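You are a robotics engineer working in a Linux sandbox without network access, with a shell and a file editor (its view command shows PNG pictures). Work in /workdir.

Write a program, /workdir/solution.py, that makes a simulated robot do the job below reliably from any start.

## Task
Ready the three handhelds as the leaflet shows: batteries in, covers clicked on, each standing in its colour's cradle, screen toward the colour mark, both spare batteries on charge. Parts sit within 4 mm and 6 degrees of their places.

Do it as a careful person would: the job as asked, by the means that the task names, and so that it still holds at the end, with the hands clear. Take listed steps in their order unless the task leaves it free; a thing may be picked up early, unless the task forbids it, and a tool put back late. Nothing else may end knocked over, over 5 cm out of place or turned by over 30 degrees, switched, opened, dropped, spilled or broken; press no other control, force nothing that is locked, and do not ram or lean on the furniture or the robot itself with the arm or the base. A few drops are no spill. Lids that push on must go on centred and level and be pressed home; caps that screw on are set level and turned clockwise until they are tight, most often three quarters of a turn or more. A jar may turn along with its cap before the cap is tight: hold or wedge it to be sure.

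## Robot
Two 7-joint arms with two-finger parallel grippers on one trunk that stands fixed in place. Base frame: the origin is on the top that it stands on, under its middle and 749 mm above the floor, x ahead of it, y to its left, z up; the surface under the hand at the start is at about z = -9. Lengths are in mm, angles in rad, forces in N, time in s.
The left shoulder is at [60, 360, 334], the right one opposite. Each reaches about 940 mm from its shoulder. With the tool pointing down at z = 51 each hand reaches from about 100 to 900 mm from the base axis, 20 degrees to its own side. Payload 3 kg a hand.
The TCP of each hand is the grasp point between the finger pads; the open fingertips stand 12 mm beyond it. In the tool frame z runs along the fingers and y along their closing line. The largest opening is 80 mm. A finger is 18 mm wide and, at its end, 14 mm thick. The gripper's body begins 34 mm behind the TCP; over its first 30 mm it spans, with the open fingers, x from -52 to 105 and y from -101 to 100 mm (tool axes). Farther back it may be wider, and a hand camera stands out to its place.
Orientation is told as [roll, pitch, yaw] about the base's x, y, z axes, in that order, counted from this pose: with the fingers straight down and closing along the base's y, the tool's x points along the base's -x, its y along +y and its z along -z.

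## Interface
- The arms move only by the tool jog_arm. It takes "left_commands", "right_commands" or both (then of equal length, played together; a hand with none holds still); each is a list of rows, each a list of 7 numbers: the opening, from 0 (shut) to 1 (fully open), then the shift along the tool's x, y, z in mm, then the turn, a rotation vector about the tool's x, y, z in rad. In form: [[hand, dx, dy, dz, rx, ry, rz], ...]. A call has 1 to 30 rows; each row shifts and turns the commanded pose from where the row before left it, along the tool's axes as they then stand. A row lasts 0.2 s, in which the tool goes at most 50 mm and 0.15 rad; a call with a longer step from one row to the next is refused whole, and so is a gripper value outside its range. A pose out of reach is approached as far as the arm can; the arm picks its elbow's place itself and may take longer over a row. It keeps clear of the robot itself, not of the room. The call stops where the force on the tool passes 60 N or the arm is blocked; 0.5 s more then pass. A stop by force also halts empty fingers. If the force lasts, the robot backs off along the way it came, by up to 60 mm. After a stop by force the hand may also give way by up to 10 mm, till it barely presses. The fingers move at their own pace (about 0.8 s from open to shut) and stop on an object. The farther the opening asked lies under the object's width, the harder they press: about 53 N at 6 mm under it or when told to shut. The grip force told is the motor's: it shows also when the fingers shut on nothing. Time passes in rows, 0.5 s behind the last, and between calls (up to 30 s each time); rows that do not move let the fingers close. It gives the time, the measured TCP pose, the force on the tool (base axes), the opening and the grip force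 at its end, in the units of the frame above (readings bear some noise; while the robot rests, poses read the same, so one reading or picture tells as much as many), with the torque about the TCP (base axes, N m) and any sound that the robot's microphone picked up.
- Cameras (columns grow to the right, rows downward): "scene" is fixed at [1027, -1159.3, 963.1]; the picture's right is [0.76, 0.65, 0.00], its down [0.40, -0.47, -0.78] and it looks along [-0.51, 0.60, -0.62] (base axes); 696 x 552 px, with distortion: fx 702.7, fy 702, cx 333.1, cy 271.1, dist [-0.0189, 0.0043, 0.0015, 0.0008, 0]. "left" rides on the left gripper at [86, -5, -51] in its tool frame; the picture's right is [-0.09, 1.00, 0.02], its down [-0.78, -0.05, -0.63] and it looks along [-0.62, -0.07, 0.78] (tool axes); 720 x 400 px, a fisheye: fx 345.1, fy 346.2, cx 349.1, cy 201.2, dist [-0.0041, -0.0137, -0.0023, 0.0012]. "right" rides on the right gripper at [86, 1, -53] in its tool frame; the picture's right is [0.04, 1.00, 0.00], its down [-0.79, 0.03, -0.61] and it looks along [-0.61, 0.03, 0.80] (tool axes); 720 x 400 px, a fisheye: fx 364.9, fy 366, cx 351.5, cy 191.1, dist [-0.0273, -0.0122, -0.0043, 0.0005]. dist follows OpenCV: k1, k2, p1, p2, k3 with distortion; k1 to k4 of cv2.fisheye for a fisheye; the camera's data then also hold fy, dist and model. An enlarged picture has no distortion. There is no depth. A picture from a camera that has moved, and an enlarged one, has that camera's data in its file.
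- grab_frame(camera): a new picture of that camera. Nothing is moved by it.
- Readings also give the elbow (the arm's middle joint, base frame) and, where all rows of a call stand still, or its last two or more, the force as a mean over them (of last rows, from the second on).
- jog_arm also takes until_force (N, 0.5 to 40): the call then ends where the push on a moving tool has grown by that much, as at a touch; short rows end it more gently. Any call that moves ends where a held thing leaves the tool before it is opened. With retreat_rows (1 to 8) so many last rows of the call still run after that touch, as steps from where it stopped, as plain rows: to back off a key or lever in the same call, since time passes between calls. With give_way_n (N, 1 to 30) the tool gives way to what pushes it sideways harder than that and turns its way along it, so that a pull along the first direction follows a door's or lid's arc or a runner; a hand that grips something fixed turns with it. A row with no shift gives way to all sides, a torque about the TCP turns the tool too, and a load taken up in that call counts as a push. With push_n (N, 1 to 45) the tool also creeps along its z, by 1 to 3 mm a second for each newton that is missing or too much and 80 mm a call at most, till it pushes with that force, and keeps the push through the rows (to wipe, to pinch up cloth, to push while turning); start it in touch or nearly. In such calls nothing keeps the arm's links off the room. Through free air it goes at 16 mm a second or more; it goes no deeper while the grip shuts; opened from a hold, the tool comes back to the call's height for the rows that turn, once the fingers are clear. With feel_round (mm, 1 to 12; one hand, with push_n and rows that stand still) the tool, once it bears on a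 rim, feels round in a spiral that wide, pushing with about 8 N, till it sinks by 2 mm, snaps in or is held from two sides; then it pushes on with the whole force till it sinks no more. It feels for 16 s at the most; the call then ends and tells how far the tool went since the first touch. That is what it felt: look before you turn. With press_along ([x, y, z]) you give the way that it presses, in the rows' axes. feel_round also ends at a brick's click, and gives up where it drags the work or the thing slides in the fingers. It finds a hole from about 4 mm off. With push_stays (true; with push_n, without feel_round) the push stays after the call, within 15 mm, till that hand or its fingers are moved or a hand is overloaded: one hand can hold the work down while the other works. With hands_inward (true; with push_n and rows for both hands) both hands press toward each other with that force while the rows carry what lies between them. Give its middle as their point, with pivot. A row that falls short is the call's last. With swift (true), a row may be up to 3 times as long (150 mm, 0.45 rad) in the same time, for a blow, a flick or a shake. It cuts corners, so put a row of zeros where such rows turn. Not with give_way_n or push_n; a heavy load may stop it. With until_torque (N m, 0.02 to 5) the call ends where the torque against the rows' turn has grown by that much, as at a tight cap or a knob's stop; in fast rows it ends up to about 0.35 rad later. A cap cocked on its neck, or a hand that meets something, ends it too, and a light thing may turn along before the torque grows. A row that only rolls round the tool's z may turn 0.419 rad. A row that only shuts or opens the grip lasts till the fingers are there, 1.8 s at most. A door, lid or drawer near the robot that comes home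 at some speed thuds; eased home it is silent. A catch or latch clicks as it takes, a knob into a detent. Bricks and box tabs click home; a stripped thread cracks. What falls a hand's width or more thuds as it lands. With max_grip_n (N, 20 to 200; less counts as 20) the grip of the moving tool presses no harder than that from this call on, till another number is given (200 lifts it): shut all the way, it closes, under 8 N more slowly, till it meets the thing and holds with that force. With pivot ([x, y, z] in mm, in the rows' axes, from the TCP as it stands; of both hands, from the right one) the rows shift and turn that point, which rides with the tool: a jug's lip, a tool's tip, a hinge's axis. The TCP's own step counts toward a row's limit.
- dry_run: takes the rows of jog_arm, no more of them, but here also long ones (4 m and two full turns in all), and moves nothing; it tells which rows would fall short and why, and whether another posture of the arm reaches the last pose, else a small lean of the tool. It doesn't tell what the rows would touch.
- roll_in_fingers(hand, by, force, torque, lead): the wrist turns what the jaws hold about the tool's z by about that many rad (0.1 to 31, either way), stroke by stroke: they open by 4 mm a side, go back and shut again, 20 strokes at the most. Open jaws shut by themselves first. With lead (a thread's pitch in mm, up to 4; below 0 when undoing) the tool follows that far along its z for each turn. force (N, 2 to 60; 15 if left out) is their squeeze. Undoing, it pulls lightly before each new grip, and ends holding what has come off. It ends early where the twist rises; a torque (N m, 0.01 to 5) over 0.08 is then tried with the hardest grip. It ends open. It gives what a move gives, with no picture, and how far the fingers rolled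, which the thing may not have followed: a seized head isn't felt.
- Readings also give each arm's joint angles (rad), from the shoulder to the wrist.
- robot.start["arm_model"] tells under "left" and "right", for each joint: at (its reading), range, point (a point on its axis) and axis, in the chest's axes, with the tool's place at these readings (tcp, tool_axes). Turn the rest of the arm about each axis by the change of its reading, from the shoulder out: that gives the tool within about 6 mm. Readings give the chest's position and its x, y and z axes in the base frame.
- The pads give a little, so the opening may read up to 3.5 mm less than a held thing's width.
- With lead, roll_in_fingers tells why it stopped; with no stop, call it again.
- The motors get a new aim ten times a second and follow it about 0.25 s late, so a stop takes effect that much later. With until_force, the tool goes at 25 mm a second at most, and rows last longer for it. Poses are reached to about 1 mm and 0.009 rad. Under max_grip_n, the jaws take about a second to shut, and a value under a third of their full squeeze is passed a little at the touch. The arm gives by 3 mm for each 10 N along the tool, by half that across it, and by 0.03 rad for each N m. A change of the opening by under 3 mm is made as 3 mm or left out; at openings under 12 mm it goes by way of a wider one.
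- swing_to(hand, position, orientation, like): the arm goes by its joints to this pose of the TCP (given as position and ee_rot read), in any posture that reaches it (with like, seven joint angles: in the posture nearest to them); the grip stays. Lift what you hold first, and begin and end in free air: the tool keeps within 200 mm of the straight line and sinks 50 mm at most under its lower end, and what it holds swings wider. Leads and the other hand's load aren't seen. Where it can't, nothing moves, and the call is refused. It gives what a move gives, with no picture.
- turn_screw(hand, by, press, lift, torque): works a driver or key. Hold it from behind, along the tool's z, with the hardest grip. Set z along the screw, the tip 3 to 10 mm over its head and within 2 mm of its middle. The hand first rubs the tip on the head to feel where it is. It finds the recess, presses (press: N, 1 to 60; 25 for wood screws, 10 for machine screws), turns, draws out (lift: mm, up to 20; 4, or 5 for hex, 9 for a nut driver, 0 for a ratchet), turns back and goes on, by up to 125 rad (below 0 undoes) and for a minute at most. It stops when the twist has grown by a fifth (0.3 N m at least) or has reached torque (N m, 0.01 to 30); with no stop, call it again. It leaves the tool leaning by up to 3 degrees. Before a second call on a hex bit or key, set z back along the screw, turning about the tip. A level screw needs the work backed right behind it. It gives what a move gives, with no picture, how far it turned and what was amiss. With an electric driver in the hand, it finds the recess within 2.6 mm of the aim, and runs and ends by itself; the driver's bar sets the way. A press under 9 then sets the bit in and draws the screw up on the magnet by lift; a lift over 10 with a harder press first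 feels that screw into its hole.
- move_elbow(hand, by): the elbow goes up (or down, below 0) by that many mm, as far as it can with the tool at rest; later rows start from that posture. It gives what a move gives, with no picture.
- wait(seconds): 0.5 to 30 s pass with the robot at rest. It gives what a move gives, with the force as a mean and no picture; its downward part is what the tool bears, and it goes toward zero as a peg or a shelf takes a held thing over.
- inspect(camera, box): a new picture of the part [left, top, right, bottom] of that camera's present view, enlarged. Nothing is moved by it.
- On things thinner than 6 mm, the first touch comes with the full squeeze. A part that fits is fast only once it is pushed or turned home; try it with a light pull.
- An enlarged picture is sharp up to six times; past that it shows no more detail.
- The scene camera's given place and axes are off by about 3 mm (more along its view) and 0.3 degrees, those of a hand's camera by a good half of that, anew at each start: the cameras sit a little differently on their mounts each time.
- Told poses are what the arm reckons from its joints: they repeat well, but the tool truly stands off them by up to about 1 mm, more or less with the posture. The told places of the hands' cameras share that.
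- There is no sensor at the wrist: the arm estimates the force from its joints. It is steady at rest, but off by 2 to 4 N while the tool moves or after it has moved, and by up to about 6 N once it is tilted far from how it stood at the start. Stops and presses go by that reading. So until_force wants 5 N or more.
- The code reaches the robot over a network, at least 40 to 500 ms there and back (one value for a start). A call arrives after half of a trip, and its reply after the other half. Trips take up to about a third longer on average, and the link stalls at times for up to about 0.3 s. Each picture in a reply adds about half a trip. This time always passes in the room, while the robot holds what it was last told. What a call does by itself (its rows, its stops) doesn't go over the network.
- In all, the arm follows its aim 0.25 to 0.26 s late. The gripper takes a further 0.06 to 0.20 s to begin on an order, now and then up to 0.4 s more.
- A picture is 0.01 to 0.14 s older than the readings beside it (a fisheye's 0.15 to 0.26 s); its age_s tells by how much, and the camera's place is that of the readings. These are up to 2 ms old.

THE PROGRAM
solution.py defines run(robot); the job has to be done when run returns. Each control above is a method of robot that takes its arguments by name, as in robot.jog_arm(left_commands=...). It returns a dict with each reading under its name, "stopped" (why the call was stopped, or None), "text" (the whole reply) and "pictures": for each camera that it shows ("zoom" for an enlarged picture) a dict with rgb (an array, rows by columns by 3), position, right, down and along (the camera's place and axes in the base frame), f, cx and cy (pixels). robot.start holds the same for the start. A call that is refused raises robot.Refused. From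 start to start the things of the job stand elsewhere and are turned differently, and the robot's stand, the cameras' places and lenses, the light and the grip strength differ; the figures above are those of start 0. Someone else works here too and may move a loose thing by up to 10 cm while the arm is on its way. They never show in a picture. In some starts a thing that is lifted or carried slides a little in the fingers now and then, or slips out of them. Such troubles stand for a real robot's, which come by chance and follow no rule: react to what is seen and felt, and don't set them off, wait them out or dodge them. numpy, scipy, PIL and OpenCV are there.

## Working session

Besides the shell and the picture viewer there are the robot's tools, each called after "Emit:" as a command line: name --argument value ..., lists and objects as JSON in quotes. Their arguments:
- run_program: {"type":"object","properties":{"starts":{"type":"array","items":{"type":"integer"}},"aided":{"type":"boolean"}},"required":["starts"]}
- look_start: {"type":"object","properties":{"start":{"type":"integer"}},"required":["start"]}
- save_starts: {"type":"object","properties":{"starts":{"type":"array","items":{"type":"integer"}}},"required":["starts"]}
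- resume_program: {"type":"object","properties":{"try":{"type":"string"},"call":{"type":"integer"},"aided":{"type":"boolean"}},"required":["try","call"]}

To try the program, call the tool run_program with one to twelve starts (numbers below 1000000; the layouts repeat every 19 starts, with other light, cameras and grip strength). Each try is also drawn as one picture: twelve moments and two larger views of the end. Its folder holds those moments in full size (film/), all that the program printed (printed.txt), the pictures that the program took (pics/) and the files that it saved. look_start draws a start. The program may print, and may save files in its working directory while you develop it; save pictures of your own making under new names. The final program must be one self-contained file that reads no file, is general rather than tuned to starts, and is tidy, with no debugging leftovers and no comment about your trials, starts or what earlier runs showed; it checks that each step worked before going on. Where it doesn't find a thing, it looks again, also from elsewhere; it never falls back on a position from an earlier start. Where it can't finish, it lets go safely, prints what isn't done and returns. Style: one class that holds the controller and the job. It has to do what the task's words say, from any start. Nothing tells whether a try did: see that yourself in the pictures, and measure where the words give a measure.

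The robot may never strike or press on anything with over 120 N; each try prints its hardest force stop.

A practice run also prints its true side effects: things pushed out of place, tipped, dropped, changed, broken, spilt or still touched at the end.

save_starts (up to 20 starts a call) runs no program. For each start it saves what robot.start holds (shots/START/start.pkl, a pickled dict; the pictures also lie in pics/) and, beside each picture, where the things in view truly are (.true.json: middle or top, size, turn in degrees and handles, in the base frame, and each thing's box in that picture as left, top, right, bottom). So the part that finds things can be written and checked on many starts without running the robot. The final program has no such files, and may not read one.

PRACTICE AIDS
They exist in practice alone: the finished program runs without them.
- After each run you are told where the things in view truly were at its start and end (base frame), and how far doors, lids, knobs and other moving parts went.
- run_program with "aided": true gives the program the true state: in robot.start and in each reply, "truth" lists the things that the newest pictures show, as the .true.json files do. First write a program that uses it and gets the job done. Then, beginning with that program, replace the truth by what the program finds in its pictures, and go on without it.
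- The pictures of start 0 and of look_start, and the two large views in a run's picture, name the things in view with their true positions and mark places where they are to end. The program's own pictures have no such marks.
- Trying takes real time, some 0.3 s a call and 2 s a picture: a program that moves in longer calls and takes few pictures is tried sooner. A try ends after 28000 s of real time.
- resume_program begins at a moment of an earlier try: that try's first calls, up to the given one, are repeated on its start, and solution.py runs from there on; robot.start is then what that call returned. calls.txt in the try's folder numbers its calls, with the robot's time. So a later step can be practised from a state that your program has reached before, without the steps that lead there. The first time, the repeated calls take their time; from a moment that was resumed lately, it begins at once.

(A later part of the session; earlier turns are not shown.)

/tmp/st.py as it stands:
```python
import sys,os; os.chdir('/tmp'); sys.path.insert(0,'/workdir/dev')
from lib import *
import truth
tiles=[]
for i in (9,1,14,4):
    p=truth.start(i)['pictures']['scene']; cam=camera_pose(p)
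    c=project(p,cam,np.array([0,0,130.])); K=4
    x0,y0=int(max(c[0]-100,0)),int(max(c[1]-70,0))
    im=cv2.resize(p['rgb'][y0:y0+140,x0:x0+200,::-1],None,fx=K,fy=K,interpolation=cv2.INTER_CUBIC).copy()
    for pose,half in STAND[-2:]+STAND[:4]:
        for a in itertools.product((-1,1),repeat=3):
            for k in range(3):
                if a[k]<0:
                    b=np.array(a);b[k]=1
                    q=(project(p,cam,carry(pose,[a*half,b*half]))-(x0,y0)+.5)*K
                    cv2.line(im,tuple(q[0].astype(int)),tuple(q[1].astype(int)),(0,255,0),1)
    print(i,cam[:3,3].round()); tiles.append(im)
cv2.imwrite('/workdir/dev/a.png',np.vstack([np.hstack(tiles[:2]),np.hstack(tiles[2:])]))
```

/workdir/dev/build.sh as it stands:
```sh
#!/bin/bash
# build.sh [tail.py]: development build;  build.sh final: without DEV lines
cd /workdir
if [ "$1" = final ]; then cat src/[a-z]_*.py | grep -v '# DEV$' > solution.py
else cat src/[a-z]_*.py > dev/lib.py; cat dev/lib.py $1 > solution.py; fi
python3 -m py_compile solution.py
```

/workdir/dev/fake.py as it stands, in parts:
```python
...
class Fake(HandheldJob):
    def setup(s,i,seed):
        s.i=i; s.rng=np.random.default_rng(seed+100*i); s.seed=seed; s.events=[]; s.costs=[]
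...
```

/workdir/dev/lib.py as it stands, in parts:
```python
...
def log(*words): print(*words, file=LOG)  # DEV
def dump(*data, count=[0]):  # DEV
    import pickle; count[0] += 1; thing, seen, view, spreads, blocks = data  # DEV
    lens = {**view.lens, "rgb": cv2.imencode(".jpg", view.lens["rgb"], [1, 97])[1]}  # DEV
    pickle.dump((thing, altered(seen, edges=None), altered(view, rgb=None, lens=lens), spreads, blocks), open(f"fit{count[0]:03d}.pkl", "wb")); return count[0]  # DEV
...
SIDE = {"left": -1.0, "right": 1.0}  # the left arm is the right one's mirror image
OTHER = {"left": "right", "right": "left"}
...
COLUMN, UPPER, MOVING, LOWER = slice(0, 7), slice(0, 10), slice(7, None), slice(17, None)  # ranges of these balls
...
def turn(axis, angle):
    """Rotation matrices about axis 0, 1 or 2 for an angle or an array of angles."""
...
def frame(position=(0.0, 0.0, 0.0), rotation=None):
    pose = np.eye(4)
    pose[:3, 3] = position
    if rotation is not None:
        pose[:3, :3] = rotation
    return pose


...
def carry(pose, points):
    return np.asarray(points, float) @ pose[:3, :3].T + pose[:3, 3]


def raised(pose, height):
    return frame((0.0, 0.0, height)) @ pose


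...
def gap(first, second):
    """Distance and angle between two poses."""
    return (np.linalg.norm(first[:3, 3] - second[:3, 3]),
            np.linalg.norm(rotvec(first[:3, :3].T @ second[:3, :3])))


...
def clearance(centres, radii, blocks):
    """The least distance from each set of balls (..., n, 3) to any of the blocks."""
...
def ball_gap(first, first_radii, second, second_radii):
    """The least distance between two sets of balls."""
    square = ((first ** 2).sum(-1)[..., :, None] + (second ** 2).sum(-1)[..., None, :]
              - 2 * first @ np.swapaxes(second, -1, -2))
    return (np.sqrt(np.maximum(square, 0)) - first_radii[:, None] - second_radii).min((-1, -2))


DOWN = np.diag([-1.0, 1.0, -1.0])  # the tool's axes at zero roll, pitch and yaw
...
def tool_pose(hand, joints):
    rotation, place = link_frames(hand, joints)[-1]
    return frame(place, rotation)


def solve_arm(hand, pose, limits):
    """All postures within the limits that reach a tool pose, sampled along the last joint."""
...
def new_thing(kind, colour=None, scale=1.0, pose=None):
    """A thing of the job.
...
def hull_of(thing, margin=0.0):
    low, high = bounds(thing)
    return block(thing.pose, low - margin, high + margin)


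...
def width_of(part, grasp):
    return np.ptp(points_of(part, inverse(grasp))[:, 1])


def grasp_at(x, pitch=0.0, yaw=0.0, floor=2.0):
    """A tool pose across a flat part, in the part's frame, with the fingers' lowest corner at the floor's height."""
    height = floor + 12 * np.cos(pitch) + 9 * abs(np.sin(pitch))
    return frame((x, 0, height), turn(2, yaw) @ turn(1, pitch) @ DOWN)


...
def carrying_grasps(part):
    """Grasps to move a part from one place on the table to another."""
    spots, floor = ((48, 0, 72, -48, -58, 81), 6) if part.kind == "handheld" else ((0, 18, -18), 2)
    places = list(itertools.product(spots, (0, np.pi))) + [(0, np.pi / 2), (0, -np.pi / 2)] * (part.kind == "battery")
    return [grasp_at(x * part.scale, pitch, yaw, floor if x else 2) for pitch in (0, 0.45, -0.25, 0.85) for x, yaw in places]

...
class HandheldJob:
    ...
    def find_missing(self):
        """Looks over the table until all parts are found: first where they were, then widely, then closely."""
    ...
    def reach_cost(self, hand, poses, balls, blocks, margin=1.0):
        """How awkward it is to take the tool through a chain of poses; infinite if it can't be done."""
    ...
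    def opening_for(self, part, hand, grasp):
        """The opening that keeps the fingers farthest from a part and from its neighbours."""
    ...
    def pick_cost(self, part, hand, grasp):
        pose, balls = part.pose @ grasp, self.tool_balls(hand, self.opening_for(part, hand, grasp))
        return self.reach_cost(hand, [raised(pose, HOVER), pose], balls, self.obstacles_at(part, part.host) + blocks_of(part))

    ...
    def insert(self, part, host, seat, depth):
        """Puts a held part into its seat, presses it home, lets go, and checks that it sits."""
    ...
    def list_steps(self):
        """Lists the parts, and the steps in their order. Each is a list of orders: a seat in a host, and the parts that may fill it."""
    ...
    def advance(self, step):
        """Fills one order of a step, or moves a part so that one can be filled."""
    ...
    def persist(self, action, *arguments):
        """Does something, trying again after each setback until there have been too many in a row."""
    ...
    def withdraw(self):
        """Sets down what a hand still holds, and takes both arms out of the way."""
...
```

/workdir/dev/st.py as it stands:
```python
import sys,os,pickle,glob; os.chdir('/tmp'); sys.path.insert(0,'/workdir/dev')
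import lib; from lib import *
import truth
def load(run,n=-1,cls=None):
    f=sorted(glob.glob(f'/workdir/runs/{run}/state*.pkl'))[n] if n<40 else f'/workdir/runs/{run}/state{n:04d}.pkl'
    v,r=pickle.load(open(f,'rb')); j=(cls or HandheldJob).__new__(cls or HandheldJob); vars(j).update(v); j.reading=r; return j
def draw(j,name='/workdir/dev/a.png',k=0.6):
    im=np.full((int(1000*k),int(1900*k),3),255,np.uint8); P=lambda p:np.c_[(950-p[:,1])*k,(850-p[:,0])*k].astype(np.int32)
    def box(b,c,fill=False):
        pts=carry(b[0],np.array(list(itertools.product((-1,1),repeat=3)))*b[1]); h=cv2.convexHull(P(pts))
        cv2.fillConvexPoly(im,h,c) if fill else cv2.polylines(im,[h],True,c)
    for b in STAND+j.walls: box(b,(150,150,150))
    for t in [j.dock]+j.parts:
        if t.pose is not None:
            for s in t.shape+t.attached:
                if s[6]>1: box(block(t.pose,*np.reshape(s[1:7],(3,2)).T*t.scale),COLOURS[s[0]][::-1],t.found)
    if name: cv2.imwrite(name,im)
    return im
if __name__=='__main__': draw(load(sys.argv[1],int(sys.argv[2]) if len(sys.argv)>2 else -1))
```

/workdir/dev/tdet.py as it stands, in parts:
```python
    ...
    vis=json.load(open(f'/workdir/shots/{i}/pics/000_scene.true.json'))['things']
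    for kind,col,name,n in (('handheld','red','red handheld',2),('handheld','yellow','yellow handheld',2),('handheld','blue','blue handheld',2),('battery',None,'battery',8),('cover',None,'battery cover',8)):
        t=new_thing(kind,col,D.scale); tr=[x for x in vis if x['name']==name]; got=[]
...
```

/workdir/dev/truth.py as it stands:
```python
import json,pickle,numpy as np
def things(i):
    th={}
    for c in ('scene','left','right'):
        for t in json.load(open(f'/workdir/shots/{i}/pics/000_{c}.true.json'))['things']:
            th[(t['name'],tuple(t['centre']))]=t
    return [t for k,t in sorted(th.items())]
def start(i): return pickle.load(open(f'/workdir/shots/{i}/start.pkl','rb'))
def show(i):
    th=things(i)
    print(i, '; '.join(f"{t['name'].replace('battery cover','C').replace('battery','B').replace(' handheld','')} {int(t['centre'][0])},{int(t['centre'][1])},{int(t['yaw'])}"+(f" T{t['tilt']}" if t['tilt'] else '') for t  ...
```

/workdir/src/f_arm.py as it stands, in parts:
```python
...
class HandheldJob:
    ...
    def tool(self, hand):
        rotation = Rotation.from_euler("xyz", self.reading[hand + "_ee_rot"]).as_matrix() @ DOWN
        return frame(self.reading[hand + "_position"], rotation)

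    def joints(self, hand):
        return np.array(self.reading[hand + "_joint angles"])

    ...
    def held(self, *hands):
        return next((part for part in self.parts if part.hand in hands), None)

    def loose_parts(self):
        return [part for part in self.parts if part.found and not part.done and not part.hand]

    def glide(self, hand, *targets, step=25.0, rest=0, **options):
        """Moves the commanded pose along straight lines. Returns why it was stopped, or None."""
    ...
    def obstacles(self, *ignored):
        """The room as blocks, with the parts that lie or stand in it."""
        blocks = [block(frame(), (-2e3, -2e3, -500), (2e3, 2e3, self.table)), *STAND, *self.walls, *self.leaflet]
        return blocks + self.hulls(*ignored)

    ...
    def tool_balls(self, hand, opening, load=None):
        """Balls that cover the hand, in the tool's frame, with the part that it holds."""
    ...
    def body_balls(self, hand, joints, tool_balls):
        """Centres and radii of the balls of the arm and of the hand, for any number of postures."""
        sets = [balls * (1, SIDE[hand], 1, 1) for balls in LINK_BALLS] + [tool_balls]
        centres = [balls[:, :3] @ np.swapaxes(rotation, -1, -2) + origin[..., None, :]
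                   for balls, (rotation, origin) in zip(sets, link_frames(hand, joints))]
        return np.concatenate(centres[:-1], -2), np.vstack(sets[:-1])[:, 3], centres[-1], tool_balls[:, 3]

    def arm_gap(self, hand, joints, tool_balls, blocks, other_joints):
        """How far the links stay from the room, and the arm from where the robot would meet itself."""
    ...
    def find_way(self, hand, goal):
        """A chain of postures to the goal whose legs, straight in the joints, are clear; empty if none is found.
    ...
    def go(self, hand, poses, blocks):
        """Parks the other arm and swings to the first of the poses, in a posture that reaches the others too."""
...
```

```bash
cd /workdir && sed -n 548,579p runs/021_start1/calls.txt | awk '{printf "%s %s %s; ", $1,$2,$4}'; echo; cat > /tmp/t.py <<'E'
import sys; sys.path.insert(0,'/workdir/dev')
from st import *
run='021_start1'
j=load(run,1108); y=[p for p in j.parts if p.name=='yellow handheld'][0]
for h in SIDE: print(j.joints(h), j.tool(h)[:3,3])
h='left'
w=j.find_way(h,j.parking[h]); print(np.round(w,2))
tb=j.tool_balls(h,45)
def rep(q):
    arm,ar,t,tr=j.body_balls(h,q,tb)
    c=clearance(arm[:,None],ar[:,None],[hull_of(y)]); d=clearance(t[:,None],tr[:,None],[hull_of(y)])
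    print(tool_pose(h,q)[:3,3].round(),c.min().round(),c.argmin(),d.min().round(),d.argmin(),q.round(2))
for q in np.linspace(w[0],w[1],6): rep(q)
J=solve_arm(h,raised(j.tool(h),-70),j.limits[h]); 
for q in J[np.argsort(np.linalg.norm(J-j.joints(h),axis=1))[:12:2]]: rep(q)
E
python3 /tmp/t.py
```

```text
548 1069.2 swing_to; 549 1071.5 jog_arm; 550 1071.6 inspect; 551 1072.0 grab_frame; 552 1075.0 jog_arm; 553 1076.0 jog_arm; 554 1077.7 jog_arm; 555 1079.5 jog_arm; 556 1081.8 jog_arm; 557 1085.7 swing_to; 558 1089.2 swing_to; 559 1091.4 swing_to; 560 1092.9 wait; 561 1093.0 inspect; 562 1094.4 jog_arm; 563 1095.9 jog_arm; 564 1096.9 jog_arm; 565 1101.0 jog_arm; 566 1102.1 jog_arm; 567 1103.4 jog_arm; 568 1104.3 jog_arm; 569 1105.9 jog_arm; 570 1108.2 jog_arm; 571 1108.4 inspect; 572 1109.8 swing_to; 573 1113.2 swing_to; 574 1116.5 swing_to; 575 1118.8 swing_to; 576 1121.0 swing_to; 577 1122.5 jog_arm; 578 1122.7 inspect; 579 1123.0 grab_frame; 
[ 1.546  0.972 -0.464  1.363 -0.787  0.782  1.899] [ 425.  -328.8  130.7]
[-0.478 -0.901 -0.01   2.149 -0.009  1.892 -0.288] [ 262.  -470.5  587.8]
[[ 1.55  0.97 -0.46  1.36 -0.79  0.78  1.9 ]
 [ 1.57  0.85 -0.48  1.4  -0.76  0.83  1.81]
 [-0.5  -0.9   0.    2.15  0.    1.89 -0.3 ]]
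[ 424. -329.  130.] 158.0 19 110.0 30 [ 1.55  0.97 -0.46  1.36 -0.79  0.78  1.9 ]
[ 425. -330.  144.] 162.0 19 111.0 30 [ 1.55  0.95 -0.47  1.37 -0.78  0.79  1.88]
[ 425. -330.  158.] 168.0 19 113.0 30 [ 1.56  0.92 -0.47  1.38 -0.78  0.8   1.86]
[ 425. -330.  172.] 174.0 19 115.0 43 [ 1.56  0.9  -0.48  1.39 -0.77  0.81  1.85]
[ 425. -330.  186.] 180.0 19 117.0 43 [ 1.57  0.88 -0.48  1.39 -0.77  0.82  1.83]
[ 424. -329.  200.] 186.0 19 121.0 43 [ 1.57  0.85 -0.48  1.4  -0.76  0.83  1.81]
[ 425. -329.   61.] 139.0 20 110.0 30 [ 1.52  1.11 -0.45  1.28 -0.8   0.75  1.97]
[ 425. -329.   61.] 139.0 20 110.0 30 [ 1.45  1.09 -0.35  1.27 -0.91  0.8   2.01]
[ 425. -329.   61.] 140.0 20 110.0 30 [ 1.67  1.19 -0.67  1.3  -0.52  0.67  1.85]
[ 425. -329.   61.] 141.0 20 110.0 30 [ 1.73  1.24 -0.77  1.32 -0.35  0.64  1.77]
[ 425. -329.   61.] 142.0 20 110.0 30 [ 1.79  1.3  -0.86  1.32 -0.2   0.62  1.69]
[ 425. -329.   61.] 145.0 20 110.0 30 [ 1.84  1.35 -0.94  1.33 -0.05  0.61  1.62]
```

```bash
cd /workdir && cat > solution.py <<'E'
def run(robot):
    for h in ("left","right"): print(robot.start[h+"_joint angles"], robot.start[h+"_position"])
E
```

```text
(no output)
```

Emit:
resume_program --try "021_start1" --call 573

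```text
start 1: the program ran to its end; ended at 1113 s after 0 calls; force stops 0; side effects: none; picture: runs/022_start1/film.png
truly, at the start (base frame, mm): red handheld middle [301.0, -186.0, 8.0], turned 89.0 degrees; battery middle [255.0, -102.0, -1.0], turned 44.0 degrees; yellow handheld middle [280.0, 11.0, 8.0], turned -74.0 degrees; battery middle [325.0, -399.0, -1.0], turned 36.0 degrees; blue handheld middle [248.0, -274.0, 8.0], turned 83.0 degrees; battery middle [437.0, -641.0, -1.0], turned 16.0 degrees; battery middle [454.0, -522.0, -1.0], turned 26.0 degrees; battery middle [403.0, 219.0, -1.0], turned 124.0 degrees; battery cover middle [132.0, 219.0, 0.0], turned 101.0 degrees; battery cover middle [112.0, 70.0, 0.0], turned 59.0 degrees; battery cover middle [362.0, -522.0, 0.0], turned -166.0 degrees; leaflet middle [629.0, -261.0, 125.0], turned -79.0 degrees
truly, at the end (base frame, mm): red handheld middle [421.0, 6.0, 89.0], turned 93.0 degrees; yellow handheld middle [431.0, -90.0, 89.0], turned 92.0 degrees; battery middle [433.0, -330.0, 36.0], turned -88.0 degrees; blue handheld middle [429.0, -186.0, 89.0], turned 93.0 degrees; battery middle [434.0, -187.0, 76.0], turned 93.0 degrees; battery middle [454.0, -522.0, -1.0], turned 26.0 degrees; battery middle [434.0, -90.0, 77.0], turned 92.0 degrees; battery cover middle [437.0, -186.0, 76.0], turned 93.0 degrees; battery cover middle [429.0, 7.0, 76.0], turned -87.0 degrees; battery cover middle [437.0, -90.0, 76.0], turned -88.0 degrees
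[0.607, -0.021, -0.312, 1.773, -0.38, 1.361, 0.756] [620.6, 262.2, 471.7]
[-0.478, -0.901, -0.01, 2.149, -0.009, 1.892, -0.288] [262.1, -470.9, 587.8]
```

Emit:
resume_program --try "021_start1" --call 557

```text
start 1: the program ran to its end; ended at 1086 s after 0 calls; force stops 0; side effects: pack is still touched; picture: runs/023_start1/film.png
truly, at the start (base frame, mm): red handheld middle [301.0, -186.0, 8.0], turned 89.0 degrees; battery middle [255.0, -102.0, -1.0], turned 44.0 degrees; yellow handheld middle [280.0, 11.0, 8.0], turned -74.0 degrees; battery middle [325.0, -399.0, -1.0], turned 36.0 degrees; blue handheld middle [248.0, -274.0, 8.0], turned 83.0 degrees; battery middle [437.0, -641.0, -1.0], turned 16.0 degrees; battery middle [454.0, -522.0, -1.0], turned 26.0 degrees; battery middle [403.0, 219.0, -1.0], turned 124.0 degrees; battery cover middle [132.0, 219.0, 0.0], turned 101.0 degrees; battery cover middle [112.0, 70.0, 0.0], turned 59.0 degrees; battery cover middle [362.0, -522.0, 0.0], turned -166.0 degrees; leaflet middle [629.0, -261.0, 125.0], turned -79.0 degrees
truly, at the end (base frame, mm): red handheld middle [421.0, 6.0, 89.0], turned 93.0 degrees; yellow handheld middle [431.0, -90.0, 89.0], turned 92.0 degrees; battery middle [582.0, -332.0, 403.0], turned 173.0 degrees; blue handheld middle [429.0, -186.0, 89.0], turned 93.0 degrees; battery middle [434.0, -187.0, 76.0], turned 93.0 degrees; battery middle [454.0, -522.0, -1.0], turned 26.0 degrees; battery middle [434.0, -90.0, 77.0], turned 92.0 degrees; battery cover middle [437.0, -186.0, 76.0], turned 93.0 degrees; battery cover middle [429.0, 7.0, 76.0], turned -87.0 degrees; battery cover middle [437.0, -90.0, 76.0], turned -88.0 degrees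; leaflet middle [629.0, -261.0, 125.0], turned -79.0 degrees
[0.89, 0.623, 0.072, 1.288, -1.11, 0.398, -0.115] [559.3, -331.4, 417.8]
[-0.478, -0.901, -0.01, 2.149, -0.009, 1.892, -0.288] [262.1, -470.8, 587.8]
```

```bash
cd /workdir; cat > /tmp/t.py <<'E'
import sys; sys.path.insert(0,'/workdir/dev')
from fake import *
import st
class F(Fake):
    def swing_leg(s,h,a,b):
        tb=s.tool_balls(h,s.reading[h+'_opening'],s.held(h)); best=[]
        for q in np.linspace(a,b,40):
            arm,ar,t,tr=s.body_balls(h,q,tb)
            c=clearance(arm[:,None],ar[:,None],[hull_of(y)]); d=clearance(t[:,None],tr[:,None],[hull_of(y)])
            best.append((c.min().round(),c.argmin(),d.min().round(),d.argmin()))
        best=np.array(best)
        print(h,a.round(2),b.round(2),tool_pose(h,b)[:3,3].round(),best[best[:,0].argmin(),:2],best[best[:,2].argmin(),2:],best[:,2].argmin())
        super().swing_leg(h,a,b)
j=st.load('021_start1',1057,F); j.setup(1,0); y=[p for p in j.parts if p.name=='yellow handheld'][0]
class R: Refused=KeyboardInterrupt
j.robot=R
j.advance(j.steps[3])
E
python3 /tmp/t.py
```

```text
right [ 0.3   0.1   0.04  2.2   0.2   1.46 -2.94] [-0.5  -0.9   0.    2.15  0.    1.89 -0.3 ] [ 262. -470.  588.] [149.  23.] [51. 25.] 0
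left [-0.48 -0.9  -0.01  2.15 -0.01  1.89 -0.29] [-0.09 -0.33  0.61  1.7  -0.37  1.52 -0.33] [495. 143. 637.] [445.   6.] [457.  42.] 39
left [-0.09 -0.33  0.61  1.7  -0.37  1.52 -0.33] [ 0.71  1.06  0.65  1.48 -1.75  0.5  -1.66] [ 311. -379.   79.] [83. 19.] [108.  42.] 32
left [-0.09 -0.33  0.61  1.7  -0.37  1.52 -0.33] [ 0.31  0.36  0.63  1.59 -1.06  1.01 -1.  ] [ 607. -125.  431.] [288.  19.] [246.  42.] 39
left [ 0.31  0.36  0.63  1.59 -1.06  1.01 -1.  ] [ 0.71  1.06  0.65  1.48 -1.75  0.5  -1.66] [ 311. -379.   79.] [83. 19.] [108.  42.] 24
left [ 0.71  1.06  0.65  1.48 -1.75  0.5  -1.66] [ 1.09  0.21 -0.54  1.11 -0.44  0.3   1.4 ] [610. -68. 894.] [74. 19.] [118.  67.] 7
left [ 0.71  1.06  0.65  1.48 -1.75  0.5  -1.66] [ 0.9   0.63  0.06  1.29 -1.09  0.4  -0.13] [ 560. -331.  407.] [74. 19.] [118.  67.] 14
left [ 0.9   0.63  0.06  1.29 -1.09  0.4  -0.13] [ 1.09  0.21 -0.54  1.11 -0.44  0.3   1.4 ] [610. -68. 894.] [200.  19.] [243.  61.] 0
left [ 1.09  0.21 -0.54  1.11 -0.44  0.3   1.4 ] [ 1.51  0.96 -0.42  1.34 -0.74  0.8   1.85] [ 422. -331.  130.] [162.  19.] [112.  30.] 39
```

```bash
cd /workdir; for r in 17 18; do grep -v -E "^  spot|^search|^    lower|^    in |^    press|refused" runs/021_start$r/log.txt | uniq | tail -26 | head -17 | cut -c1-170; echo; done; cat > /tmp/t.py <<'E'
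import sys; sys.path.insert(0,'/workdir/dev')
from st import *
cv2.imwrite('/workdir/dev/a.png',np.vstack([draw(load(r),None)[180:] for r in sys.argv[1:]]))
E
cp /tmp/t.py dev/maps.py; python3 dev/maps.py 021_start17 021_start18
```

```text
pick cover left t=385.3
  see cover d [ 0.32  0.71 -0.39] r [0. 0. 1.] sup 1.00 cov 1.00 [24]
    grip 50.2 of 50.4 [ 0.02  0.41 -0.05] [ 0.  -1.6 -0.2]
  see cover d [-0.56  0.6  -0.63] r [-0. -1. -5.] sup 1.00 cov 0.54 [25]
choose cost 2.14 ("the blue handheld's cover", 'right', array([336., 356.,  -1.]))
pick cover right t=420.6
  see cover d [-1.41 -0.52 -0.39] r [ 0.  0. -0.] sup 0.98 cov 1.00 [26]
    grip 49.9 of 50.4 [ 0.45  0.51 -0.73] [ 0.9  0.2 -0.1]
insert cover t=444.0
  see cover d [-0.27 -0.8   0.25] r [-2.  3. -2.] sup 0.92 cov 0.71 [27]
  see blue handheld d [-0.43 -1.37 -0.02] r [0. 0. 1.] sup 0.90 cov 0.67 [28]
    t=461.7 jog_arm ['heard: snap']
  see blue handheld d [ 0.02  0.48 -0.1 ] r [ 0.  0. -1.] sup 1.00 cov 1.00 [29]
  home [0.41 0.33 0.15] tilt 5 sup 1.00 cov 1.00 [30]
choose cost inf None
SETBACK no hand gets at the parts
choose cost inf None

insert battery t=874.3
  see battery d [-0.39 -0.02  0.05] r [ 2.  4. -8.] sup 1.00 cov 0.81 [57]
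  see dock d [4.93 0.25 0.56] r [  0.   0. -11.] sup 0.99 cov 0.16 [58]
  home [-0.97 -0.56 -0.08] tilt 10 sup 0.99 cov 0.52 [59]
choose cost inf None
slide battery left [106. 243.   3.] by [  65. -113.    0.] t=904.4
  see battery d [-0.16  0.24  0.24] r [ 0.  0. -0.] sup 0.97 cov 0.94 [60]
    t=920.6 jog_arm ["left hand out of reach, approached as far as the arm can: row 3 (row 3: the arm would meet the robot's body; short by 8.0 mm and 0.0 rad)"]
SETBACK the left arm falls short
choose cost inf None
slide battery left [106. 243.   3.] by [  65. -113.    0.] t=924.5
    t=929.6 jog_arm ["left hand out of reach, approached as far as the arm can: row 4 (row 4: the arm would meet the robot's body; short by 4.0 mm and 0.07 rad)"]
SETBACK the left arm falls short
choose cost inf None
slide battery left [106. 243.   3.] by [  65. -113.    0.] t=929.6
  see battery d [-0.06 -0.09 -0.09] r [ 0.  0. -1.] sup 1.00 cov 0.95 [61]
    t=946.1 jog_arm ["left hand out of reach, approached as far as the arm can: row 3 (row 3: the arm would meet the robot's body; short by 6.0 mm and 0.0 rad)"]
```

View /workdir/dev/a.png

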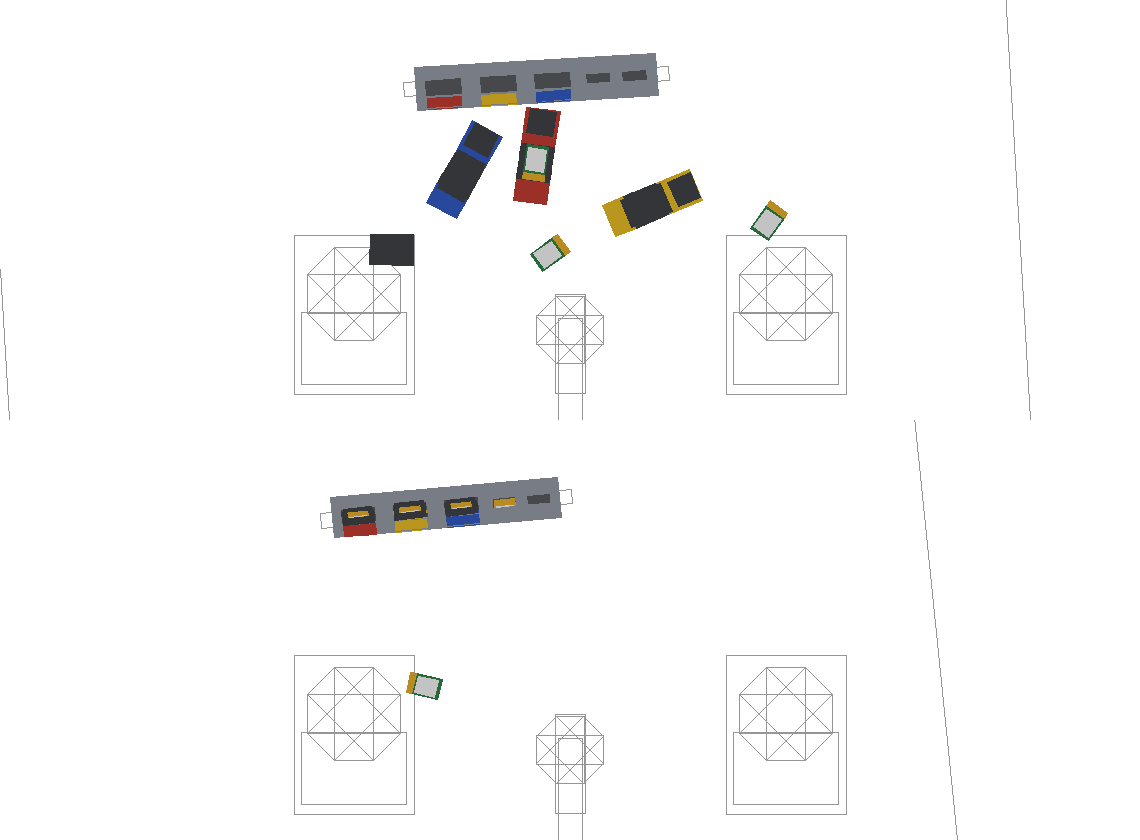

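```bash
cd /workdir && cat > dev/why.py <<'E'
from st import *
def why(j,hand,poses,balls,blocks):
    out=[]
    for pose in poses:
        c=clearance(carry(pose,balls[:,:3]),balls[:,3],blocks[1:])
        J=solve_arm(hand,pose,j.limits[hand])
        if not len(J): out.append(f'tool {c:.0f} noIK'); continue
        arm,ar,t,tr=j.body_balls(hand,J,balls)
        o=j.body_balls(OTHER[hand],j.parking[OTHER[hand]],np.array([(0,0,-50,115.)])); o=np.vstack(o[::2]),np.concatenate(o[1::2])
        T=np.array([clearance(arm[...,MOVING,:],ar[MOVING],blocks),ball_gap(arm[...,MOVING,:],ar[MOVING],*o)-3,ball_gap(t,tr,*o)-30,ball_gap(arm[...,UPPER,:],ar[UPPER],t,tr)-17,ball_gap(arm[...,COLUMN,:],ar[COLUMN],arm[...,LOWER,:],ar[LOWER])-27])
        k=T.min(0).argmax(); out.append(f'tool {c:.0f} n{len(J)} {T[:,k].round()} q{J[k].round(1)}')
    return ' | '.join(out)
E
cat > /tmp/t.py <<'E'
import sys; sys.path.insert(0,'/workdir/dev')
from why import *
j=load('021_start18'); p=j.loose_parts()[0]; print([len(v) for v in j.shunned.values()]); j.shunned={h:[] for h in SIDE}
for x,pitch,yaw in [(18,0,0),(18,.25,0),(18,.45,0),(18,.85,0),(18,0,np.pi),(18,-.25,np.pi),(18,-.45,np.pi),(0,.45,np.pi/2),(0,.45,-np.pi/2),(0,.85,np.pi/2)]:
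    g=grasp_at(x*p.scale,pitch,yaw); h='right'
    print(x,pitch,round(yaw),j.pick_cost(p,h,g),why(j,h,[raised(p.pose@g,70),p.pose@g],j.tool_balls(h,j.opening_for(p,h,g)),j.obstacles(p)))
E
python3 /tmp/t.py | tr -s ' '; grep -n -B3 -A1 "t=764.1" runs/021_start18/log.txt | cut -c1-150
```

```text
[7, 0]
18 0 0 inf tool 15 n59 [ 54. -40. -38. 443. 263.] q[ 1. 0.6 0.5 2.1 -0.5 0.6 -2.7] | tool -17 n53 [-50. -5. -52. 440. 354.] q[ 2.1 0.8 -0.6 2. 0.8 0.6 -3.5]
18 0.25 0 inf tool 24 n57 [-18. 18. -24. 427. 302.] q[ 2.1 0.6 -0.5 2.2 0.7 0.3 -3.5] | tool 6 n49 [ 6. 43. -40. 421. 283.] q[ 1.5 0.7 -0. 2.2 -0.2 0.1 -2.8]
18 0.45 0 inf tool 31 n133 [ 16. 38. -14. 399. 241.] q[ 2.1 0.8 -0.8 1.9 -1.8 -0.4 -1. ] | tool 15 n192 [ 7. 75. -26. 408. 196.] q[ 0.2 1.5 1.2 2.1 -2.2 1.1 -1.9]
18 0.85 0 inf tool 35 n94 [ 18. 123. 4. 364. 182.] q[ 0.1 1.5 1.3 2.3 -2.6 1. -1.7] | tool 16 n72 [ 2. 107. 9. 378. 243.] q[-0.4 -1.4 2.1 2.1 2.7 0.5 1.7]
18 0 3 inf tool 15 n66 [-38. -40. -4. 389. 333.] q[ 2.2 0.7 -0.7 2. 0.7 0.7 -0.3] | tool -2 n61 [ 20. -5. -18. 384. 357.] q[ 1.8 0.7 -0.3 2. 0.4 0.5 -0.1]
18 -0.25 3 inf tool 24 n73 [ 7. 18. 6. 374. 268.] q[ 1.5 0.5 -0. 2.2 -0.2 0.2 0.3] | tool 15 n66 [ 1. 43. -7. 372. 315.] q[ 1.8 0.7 -0.2 2.2 0.5 0.1 -0.2]
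18 -0.45 3 inf tool 31 n126 [ 5. 59. 5. 367. 234.] q[ 1.7 0.5 -0.3 2.3 -0.6 -0.1 0.7] | tool 15 n207 [ 20. 23. 5. 368. 328.] q[ 1.7 0.8 -0.3 1.8 -2.6 -0.2 -3.5]
0 0.45 2 inf tool 7 n61 [115. -6. -27. 408. 343.] q[1.1 0.6 0.4 2. 0.5 0.6 1.2] | tool -10 n61 [-27. -17. -33. 403. 355.] q[ 2.4 1.4 -1.2 1.9 1.8 1.5 0.8]
0 0.45 -2 inf tool 12 n65 [ 6. -22. -81. 405. 358.] q[ 2.6 1.2 -1.2 1.9 0.8 1. -1.7] | tool -31 n63 [ -8. -11. -88. 412. 376.] q[ 2.7 1.5 -1.2 1.8 1.1 1. -1.8]
0 0.85 2 inf tool 8 n60 [ 87. 1. -27. 404. 398.] q[ 1.4 0.6 -0.1 1.9 1.1 1. 0.7] | tool 0 n61 [ 58. 39. -16. 401. 377.] q[0.8 0.9 0.5 1.9 0.7 0.7 0.8]
183-choose cost 5.53 ('a spare battery', 'left', array([106., 242.,   4.]))
184-pick battery left t=734.7
185-  see battery d [-0.4  -0.15 -0.43] r [ 0.  0. -1.] sup 1.00 cov 0.96 [52]
186:    t=764.1 jog_arm ["left hand out of reach, approached as far as the arm can: row 2 (row 2: the arm would meet the robot's body; short by 16.0 m
187-SETBACK the left arm falls short
```

```bash
cd /workdir && cat > /tmp/t.py <<'E'
import sys,os; os.environ['OMP_NUM_THREADS']=os.environ['OPENBLAS_NUM_THREADS']='1'; sys.path.insert(0,'/workdir/dev')
from why import *
j=load('021_start18'); j.shunned={h:[] for h in SIDE}
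kind=sys.argv[1]; p=new_thing(kind); p.found=True; j.parts=[p]; rng=np.random.default_rng(0)
def best(gs,hands=SIDE):
    r={h:-99 for h in SIDE}
    for h in SIDE:
      for g in gs:
        balls=j.tool_balls(h,min(80,(width_of(p,g) if abs(g[0,1]*g[1,1])<.01 else 70 if kind=='cover' else 54)+7)); poses=[raised(p.pose@g,70),p.pose@g]; bl=j.obstacles(p)
        if clearance(carry(poses[1],balls[:,:3]),balls[:,3],bl)<1: continue
        v=[]
        for pose in poses[::-1]:
            J=solve_arm(h,pose,j.limits[h]); J=J[J[:,3]>.65]
            v.append(j.arm_gap(h,J,balls,bl,j.parking[OTHER[h]]).max(initial=-99) if len(J) else -99)
            if v[-1]<r[h]: break
        r[h]=max(r[h],min(v))
    return [round(r[h]) for h in SIDE]
end=22 if kind=='battery' else 29
for k in range(26):
    a=rng.uniform(-2.2,2.2); d=rng.uniform(122,150); yaw=rng.uniform(0,np.pi)
    p.pose=frame((60+d*np.cos(a),360+d*np.sin(a),j.table),turn(2,yaw+a))
    P=(0,.22,.45,-.22,-.42,.65,.85,1.0)
    A=carrying_grasps(p); B=[grasp_at(x,t,y) for x in (0,end,-end) for t in P for y in (0,np.pi)]+[grasp_at(0,t,y) for t in P for y in (np.pi/2,-np.pi/2)]*(kind=='battery')
    C=[grasp_at(0,t,y+o) for t in P for y in (0,np.pi) for o in (-.45,.45)]
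    print(kind[0],f'a{a:.1f} d{d:.0f} y{yaw:.1f}',best(A),best(B),best(C))
E
(python3 /tmp/t.py battery > /tmp/o1 & python3 /tmp/t.py cover > /tmp/o2; wait); paste /tmp/o1 /tmp/o2
```

```text
b a0.6 d130 y0.1 [24, -99] [27, -63] [9, -99]	c a0.6 d130 y0.1 [24, -99] [34, -72] [9, -99]
b a-2.1 d145 y2.9 [38, -15] [41, -14] [11, 11]	c a-2.1 d145 y2.9 [38, -15] [48, -2] [11, 11]
b a0.5 d142 y1.7 [19, -99] [19, -99] [-11, -8]	c a0.5 d142 y1.7 [-99, -99] [-99, -99] [-11, -14]
b a1.9 d145 y0.0 [38, -99] [42, -99] [23, -99]	c a1.9 d145 y0.0 [38, -99] [48, -99] [23, -99]
b a1.6 d123 y2.3 [8, -99] [12, -99] [3, -99]	c a1.6 d123 y2.3 [5, -99] [14, -99] [-13, -99]
b a-1.4 d146 y1.7 [23, 14] [23, 14] [-99, -99]	c a-1.4 d146 y1.7 [-99, -99] [-99, -99] [-99, -99]
b a-0.9 d134 y0.1 [28, 20] [31, 23] [13, 3]	c a-0.9 d134 y0.1 [28, 20] [38, 30] [13, 3]
b a-1.7 d141 y2.0 [19, 6] [19, 6] [-99, -99]	c a-1.7 d141 y2.0 [-99, -99] [-99, -99] [-99, -99]
b a0.5 d133 y3.1 [27, -99] [30, -51] [12, -62]	c a0.5 d133 y3.1 [27, -99] [37, -53] [11, -62]
b a2.1 d141 y2.0 [11, -99] [15, -99] [13, -99]	c a2.1 d141 y2.0 [11, -99] [21, -99] [10, -99]
b a0.8 d133 y0.4 [27, -99] [30, -99] [10, -99]	c a0.8 d133 y0.4 [27, -99] [36, -56] [10, -99]
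b a1.0 d137 y1.0 [18, -99] [21, -99] [13, -99]	c a1.0 d137 y1.0 [13, -99] [22, -99] [11, -99]
b a-0.1 d147 y2.9 [30, 30] [33, 32] [24, 10]	c a-0.1 d147 y2.9 [30, 30] [39, 39] [24, 10]
b a-0.6 d138 y1.0 [17, 4] [21, 8] [13, 1]	c a-0.6 d138 y1.0 [13, 0] [22, 9] [11, -1]
b a0.4 d131 y1.2 [10, -99] [10, -42] [-99, -99]	c a0.4 d131 y1.2 [-99, -99] [-99, -99] [-99, -99]
b a1.7 d128 y2.0 [-2, -99] [-2, -99] [-2, -99]	c a1.7 d128 y2.0 [-99, -99] [5, -99] [-99, -99]
b a-1.8 d145 y2.5 [6, -4] [6, -4] [0, 9]	c a-1.8 d145 y2.5 [-99, -99] [42, -31] [0, 9]
b a-1.1 d147 y0.2 [39, 32] [43, 35] [24, 14]	c a-1.1 d147 y0.2 [39, 32] [50, 42] [24, 14]
b a-0.7 d126 y1.4 [5, -5] [5, -5] [-99, -99]	c a-0.7 d126 y1.4 [-99, -99] [-99, -99] [-99, -99]
b a1.3 d128 y0.2 [23, -99] [26, -99] [1, -99]	c a1.3 d128 y0.2 [23, -99] [33, -99] [-1, -99]
b a-0.4 d128 y0.3 [22, 14] [25, 17] [-2, -15]	c a-0.4 d128 y0.3 [22, 14] [32, 24] [-6, -19]
b a0.4 d130 y2.1 [-6, -3] [-4, 0] [5, -7]	c a0.4 d130 y2.1 [-6, -8] [3, 1] [3, -9]
b a-1.3 d148 y1.1 [14, 1] [15, 11] [18, 6]	c a-1.3 d148 y1.1 [11, -2] [21, 8] [13, 3]
b a-1.7 d140 y2.9 [22, 10] [25, 12] [3, 3]	c a-1.7 d140 y2.9 [22, 10] [25, 18] [3, 3]
b a-0.3 d149 y1.6 [25, 17] [25, 17] [-2, -15]	c a-0.3 d149 y1.6 [-99, -99] [-99, -99] [-2, -99]
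b a-0.3 d139 y3.1 [33, 25] [36, 28] [18, 6]	c a-0.3 d139 y3.1 [33, 25] [36, 35] [18, 5]
```

```bash
cd /workdir && cat > dev/probe2.py <<'E'

class Probe(HandheldJob):
    def call(self, control, **a):
        self.last = super().call(control, **a); return self.last
    def run(self):
        import pickle
        self.persist(self.get_bearings); self.list_steps(); self.find_missing()
        rng = np.random.default_rng(int(self.dock.scale * 1e6)); data = []
        for trial in range(4000):
            if len(data) >= 70: break
            hand = "right" if len(data) < 48 else "left"
            a = rng.uniform(-1.7, 1.9) if hand == "right" else rng.uniform(-0.4, 1.9); out = np.array((np.cos(a), np.sin(a), 0))
            pitch = rng.choice((0, 0, -0.25, 0.25, 0.45, 0.45, 0.85, -0.4))
            R = turn(2, rng.uniform(0, 6.3)) @ turn(1, pitch) @ DOWN
            z = self.table + rng.choice((24, 24, 24, 85))
            balls, blocks = self.tool_balls(hand, 50), self.obstacles()
            at = lambda d: frame(np.array((60, -360, z)) + d * out, R)
            ds = [d for d in range(100, 240, 10) if clearance(carry(at(d), balls[:, :3]), balls[:, 3], blocks) > 2]
            if not ds or ds[0] > 160 or len(ds) < (240 - ds[0]) // 10: continue
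            near, far = at(ds[0]), at(ds[0] + 80)
            if self.reach_cost(hand, [far, at(ds[0] + 50)], balls, blocks, 6) > 4.5 or not len(solve_arm(hand, near, self.limits[hand])): continue
            try:
                self.go(hand, [far, at(ds[0] + 50)], blocks); self.opening[hand] = 50
            except Setback as e:
                log("SB", e); continue
            q0 = self.joints(hand)
            try: stop = self.glide(hand, near, step=5, until_force=14)
            except Setback: stop = None
            text = [l for l in self.last["text"].splitlines() if "out of reach" in l]
            data.append(dict(hand=hand, q0=q0, q=self.joints(hand), o=self.joints(OTHER[hand]), text=text, stop=stop, tool=self.tool(hand), near=near))
            pickle.dump(data, open("probe.pkl", "wb"))
            with suppress(Setback): self.glide(hand, far)
            self.shunned = {h: [] for h in SIDE}
        self.withdraw()

def run(robot):
    Probe(robot).run()
E
dev/build.sh dev/probe2.py
```

```text
(no output)
```

Emit:
run_program --starts '[7,26,45]'

```text
start 7: the program ran to its end; ended at 854 s after 346 calls; force stops 0; side effects: none; picture: runs/024_start7/film.png
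truly, at the start (base frame, mm): red handheld middle [194.0, 233.0, 12.0], turned -88.0 degrees; battery middle [256.0, 38.0, 4.0], turned -176.0 degrees; yellow handheld middle [257.0, 486.0, 12.0], turned -73.0 degrees; battery middle [393.0, 593.0, 4.0], turned 39.0 degrees; blue handheld middle [255.0, 359.0, 12.0], turned -91.0 degrees; battery middle [123.0, 121.0, 4.0], turned 66.0 degrees; battery middle [208.0, 693.0, 4.0], turned -85.0 degrees; battery middle [120.0, 533.0, 4.0], turned -33.0 degrees; battery cover middle [304.0, -142.0, 4.0], turned 49.0 degrees; battery cover middle [517.0, 49.0, 4.0], turned -9.0 degrees; battery cover middle [153.0, -54.0, 4.0], turned 158.0 degrees; leaflet middle [611.0, 466.0, 122.0], turned -87.0 degrees
truly, at the end (base frame, mm): red handheld middle [194.0, 233.0, 12.0], turned -88.0 degrees; battery middle [256.0, 38.0, 4.0], turned -176.0 degrees; yellow handheld middle [257.0, 486.0, 12.0], turned -73.0 degrees; battery middle [393.0, 593.0, 4.0], turned 39.0 degrees; blue handheld middle [255.0, 359.0, 12.0], turned -91.0 degrees; battery middle [123.0, 121.0, 4.0], turned 66.0 degrees; battery middle [208.0, 693.0, 4.0], turned -85.0 degrees; battery middle [120.0, 533.0, 4.0], turned -33.0 degrees; battery cover middle [304.0, -142.0, 4.0], turned 49.0 degrees; battery cover middle [517.0, 49.0, 4.0], turned -9.0 degrees; battery cover middle [153.0, -54.0, 4.0], turned 158.0 degrees

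start 26: the program ran to its end; ended at 936 s after 363 calls; force stops 0; side effects: none; picture: runs/024_start26/film.png
truly, at the start (base frame, mm): red handheld middle [194.0, 233.0, 12.0], turned -88.0 degrees; battery middle [256.0, 37.0, 4.0], turned -176.0 degrees; yellow handheld middle [257.0, 486.0, 12.0], turned -73.0 degrees; battery middle [393.0, 593.0, 4.0], turned 39.0 degrees; blue handheld middle [255.0, 359.0, 12.0], turned -91.0 degrees; battery middle [123.0, 121.0, 4.0], turned 66.0 degrees; battery middle [208.0, 693.0, 4.0], turned -85.0 degrees; battery middle [121.0, 533.0, 4.0], turned -33.0 degrees; battery cover middle [304.0, -142.0, 4.0], turned 49.0 degrees; battery cover middle [517.0, 49.0, 4.0], turned -9.0 degrees; battery cover middle [153.0, -54.0, 4.0], turned 158.0 degrees
truly, at the end (base frame, mm): red handheld middle [194.0, 233.0, 12.0], turned -88.0 degrees; battery middle [256.0, 37.0, 4.0], turned -176.0 degrees; yellow handheld middle [257.0, 486.0, 12.0], turned -73.0 degrees; battery middle [393.0, 593.0, 4.0], turned 39.0 degrees; blue handheld middle [255.0, 359.0, 12.0], turned -91.0 degrees; battery middle [123.0, 121.0, 4.0], turned 66.0 degrees; battery middle [208.0, 693.0, 4.0], turned -85.0 degrees; battery middle [121.0, 533.0, 4.0], turned -33.0 degrees; battery cover middle [304.0, -142.0, 4.0], turned 49.0 degrees; battery cover middle [517.0, 49.0, 4.0], turned -9.0 degrees; battery cover middle [151.0, -55.0, 4.0], turned 156.0 degrees

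start 45: the program ran to its end; ended at 952 s after 366 calls; force stops 0; side effects: none; picture: runs/024_start45/film.png
truly, at the start (base frame, mm): red handheld middle [194.0, 233.0, 12.0], turned -88.0 degrees; battery middle [256.0, 38.0, 4.0], turned -176.0 degrees; yellow handheld middle [257.0, 486.0, 12.0], turned -73.0 degrees; battery middle [393.0, 593.0, 4.0], turned 39.0 degrees; blue handheld middle [255.0, 359.0, 12.0], turned -91.0 degrees; battery middle [123.0, 121.0, 4.0], turned 66.0 degrees; battery middle [208.0, 693.0, 4.0], turned -85.0 degrees; battery middle [120.0, 533.0, 4.0], turned -33.0 degrees; battery cover middle [304.0, -142.0, 4.0], turned 49.0 degrees; battery cover middle [517.0, 49.0, 4.0], turned -9.0 degrees; battery cover middle [153.0, -54.0, 4.0], turned 158.0 degrees; leaflet middle [611.0, 466.0, 122.0], turned -87.0 degrees
truly, at the end (base frame, mm): red handheld middle [194.0, 233.0, 12.0], turned -88.0 degrees; battery middle [256.0, 38.0, 4.0], turned -176.0 degrees; yellow handheld middle [257.0, 486.0, 12.0], turned -73.0 degrees; battery middle [393.0, 593.0, 4.0], turned 39.0 degrees; blue handheld middle [255.0, 359.0, 12.0], turned -91.0 degrees; battery middle [123.0, 121.0, 4.0], turned 66.0 degrees; battery middle [208.0, 693.0, 4.0], turned -85.0 degrees; battery middle [120.0, 533.0, 4.0], turned -33.0 degrees; battery cover middle [304.0, -142.0, 4.0], turned 49.0 degrees; battery cover middle [517.0, 49.0, 4.0], turned -9.0 degrees; battery cover middle [153.0, -54.0, 4.0], turned 158.0 degrees
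```

```bash
cd /workdir && cat > dev/pr.py <<'E'
import sys; sys.path.insert(0,'/workdir/dev')
from st import *
import re
j=load('021_start18')
D=[d for f in sorted(glob.glob('/workdir/runs/024_*/probe.pkl')) for d in pickle.load(open(f,'rb'))]
for d in D:
    t=d['text'][0] if d['text'] else ''
    d['why']='stop' if d['stop'] else 'free' if not t else 'body' if "robot's body" in t else 'other' if 'other arm' in t else 'itself' if 'itself' in t else t[-90:]
    d['short']=gap(d['tool'],d['near'])
E
cat > /tmp/t.py <<'E'
import sys; sys.path.insert(0,'/workdir/dev')
from pr import *
from collections import Counter
print(Counter((d['hand'],re.sub(r'[\d.]+','',d['why'])) for d in D))
print([d['stop'] for d in D if d['stop']][:3])
rows={}
for d in D:
    h=d['hand']; tb=j.tool_balls(h,50); arm,ar,t,tr=j.body_balls(h,d['q'],tb)
    col=(arm if h=='right' else j.body_balls('right',d['o'],tb)[0])[:10]
    c=np.vstack([arm[17:],t]); r=np.r_[ar[17:],tr]
    G=np.linalg.norm(col[:,None]-c,axis=2)-ar[:10,None]-r
    i,k=np.unravel_index(G.argmin(),G.shape); k2=k-8
    part='L%d'%(k+17) if k<8 else 'finger' if k2<30 else 'rail' if k2<56 else 'palm%d'%(k2-56) if k2<62 else 'box' if k2<66 else 'x%d'%k2
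    rows.setdefault((h,part,int(i)),[]).append((round(G.min()),d['why'][0]))
for k,v in sorted(rows.items()): print(k,' '.join(f'{a}{b}' for a,b in sorted(v)))
E
python3 /tmp/t.py
```

```text
Counter({('right', 'body'): 140, ('left', 'body'): 54, ('left', 'other'): 12, ('right', 'n: row  (row : joint  at its end ( is at the shoulder); short by  mm and  rad)'): 2, ('right', 'free'): 2})
[]
('left', 'L18', 6) 12b
('left', 'L19', 2) 6o
('left', 'L19', 6) 2o 5o 6o 7o 11b 14b 15b 15b 16b 17b 25b 26b 26b 28b 35b
('left', 'L21', 6) 5o 5o 6o 9o 10o 12b 16b 17b 18o 23b 27b
('left', 'L21', 7) 18o
('left', 'box', 0) 28b 29b 30b 30b 31b 32b
('left', 'finger', 0) 25b 26b 29b 32b
('left', 'palm4', 0) 24b
('left', 'palm5', 0) 30b 30b 30b 31b
('left', 'palm5', 1) 44b
('left', 'rail', 0) 24b 25b 25b 25b 25b 25b 25b 25b 25b 26b 27b 27b 27b 36b
('left', 'x68', 0) 21b
('left', 'x68', 1) 27b 27b 27b 29b 31b
('left', 'x68', 2) 23b
('right', 'L21', 4) 22b 26b
('right', 'L21', 6) 32b
('right', 'box', 0) 25b 26b 26b 26b 27b 27b 27b 27b 28b 28b 28b 28b 28b 29b 29b 29b 29b 29b 30b 30b 30b 30b 31b 31b 32b
('right', 'box', 1) 25b 27b 28b 29b 30b 31b
('right', 'finger', 0) 24b 26b 26b 26b 26b 26b 27b 28b 29b 29b 31f 33b 33b 38b
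('right', 'palm4', 0) 15b 19b 21b 21b 22b 23b 23b 26b
('right', 'palm5', 0) 26b 26b 27b 27b 28b 28b 28b 29b 29b 29b 29b 30b 30b 30b 30b 31b 31b
('right', 'palm5', 1) 42b 45b
('right', 'rail', 0) 21b 22b 22b 22n 23b 24b 24b 24b 24b 24b 25b 25b 25b 25b 25b 25b 25b 25b 26b 26b 26b 26b 26b 26b 26b 27b 27b 28b 28b 28b 29b 29f 30b 30b 31b 33b 35b 35b 36b 36b
('right', 'x68', 0) 19b 22b 22b 23b 24b 25b 25b 25b 27b 27b 28b 28b 29b 29b 30b 30b 30b 30n 31b 31b 32b 33b 34b 34b 34b 35b 35b 36b 38b
```

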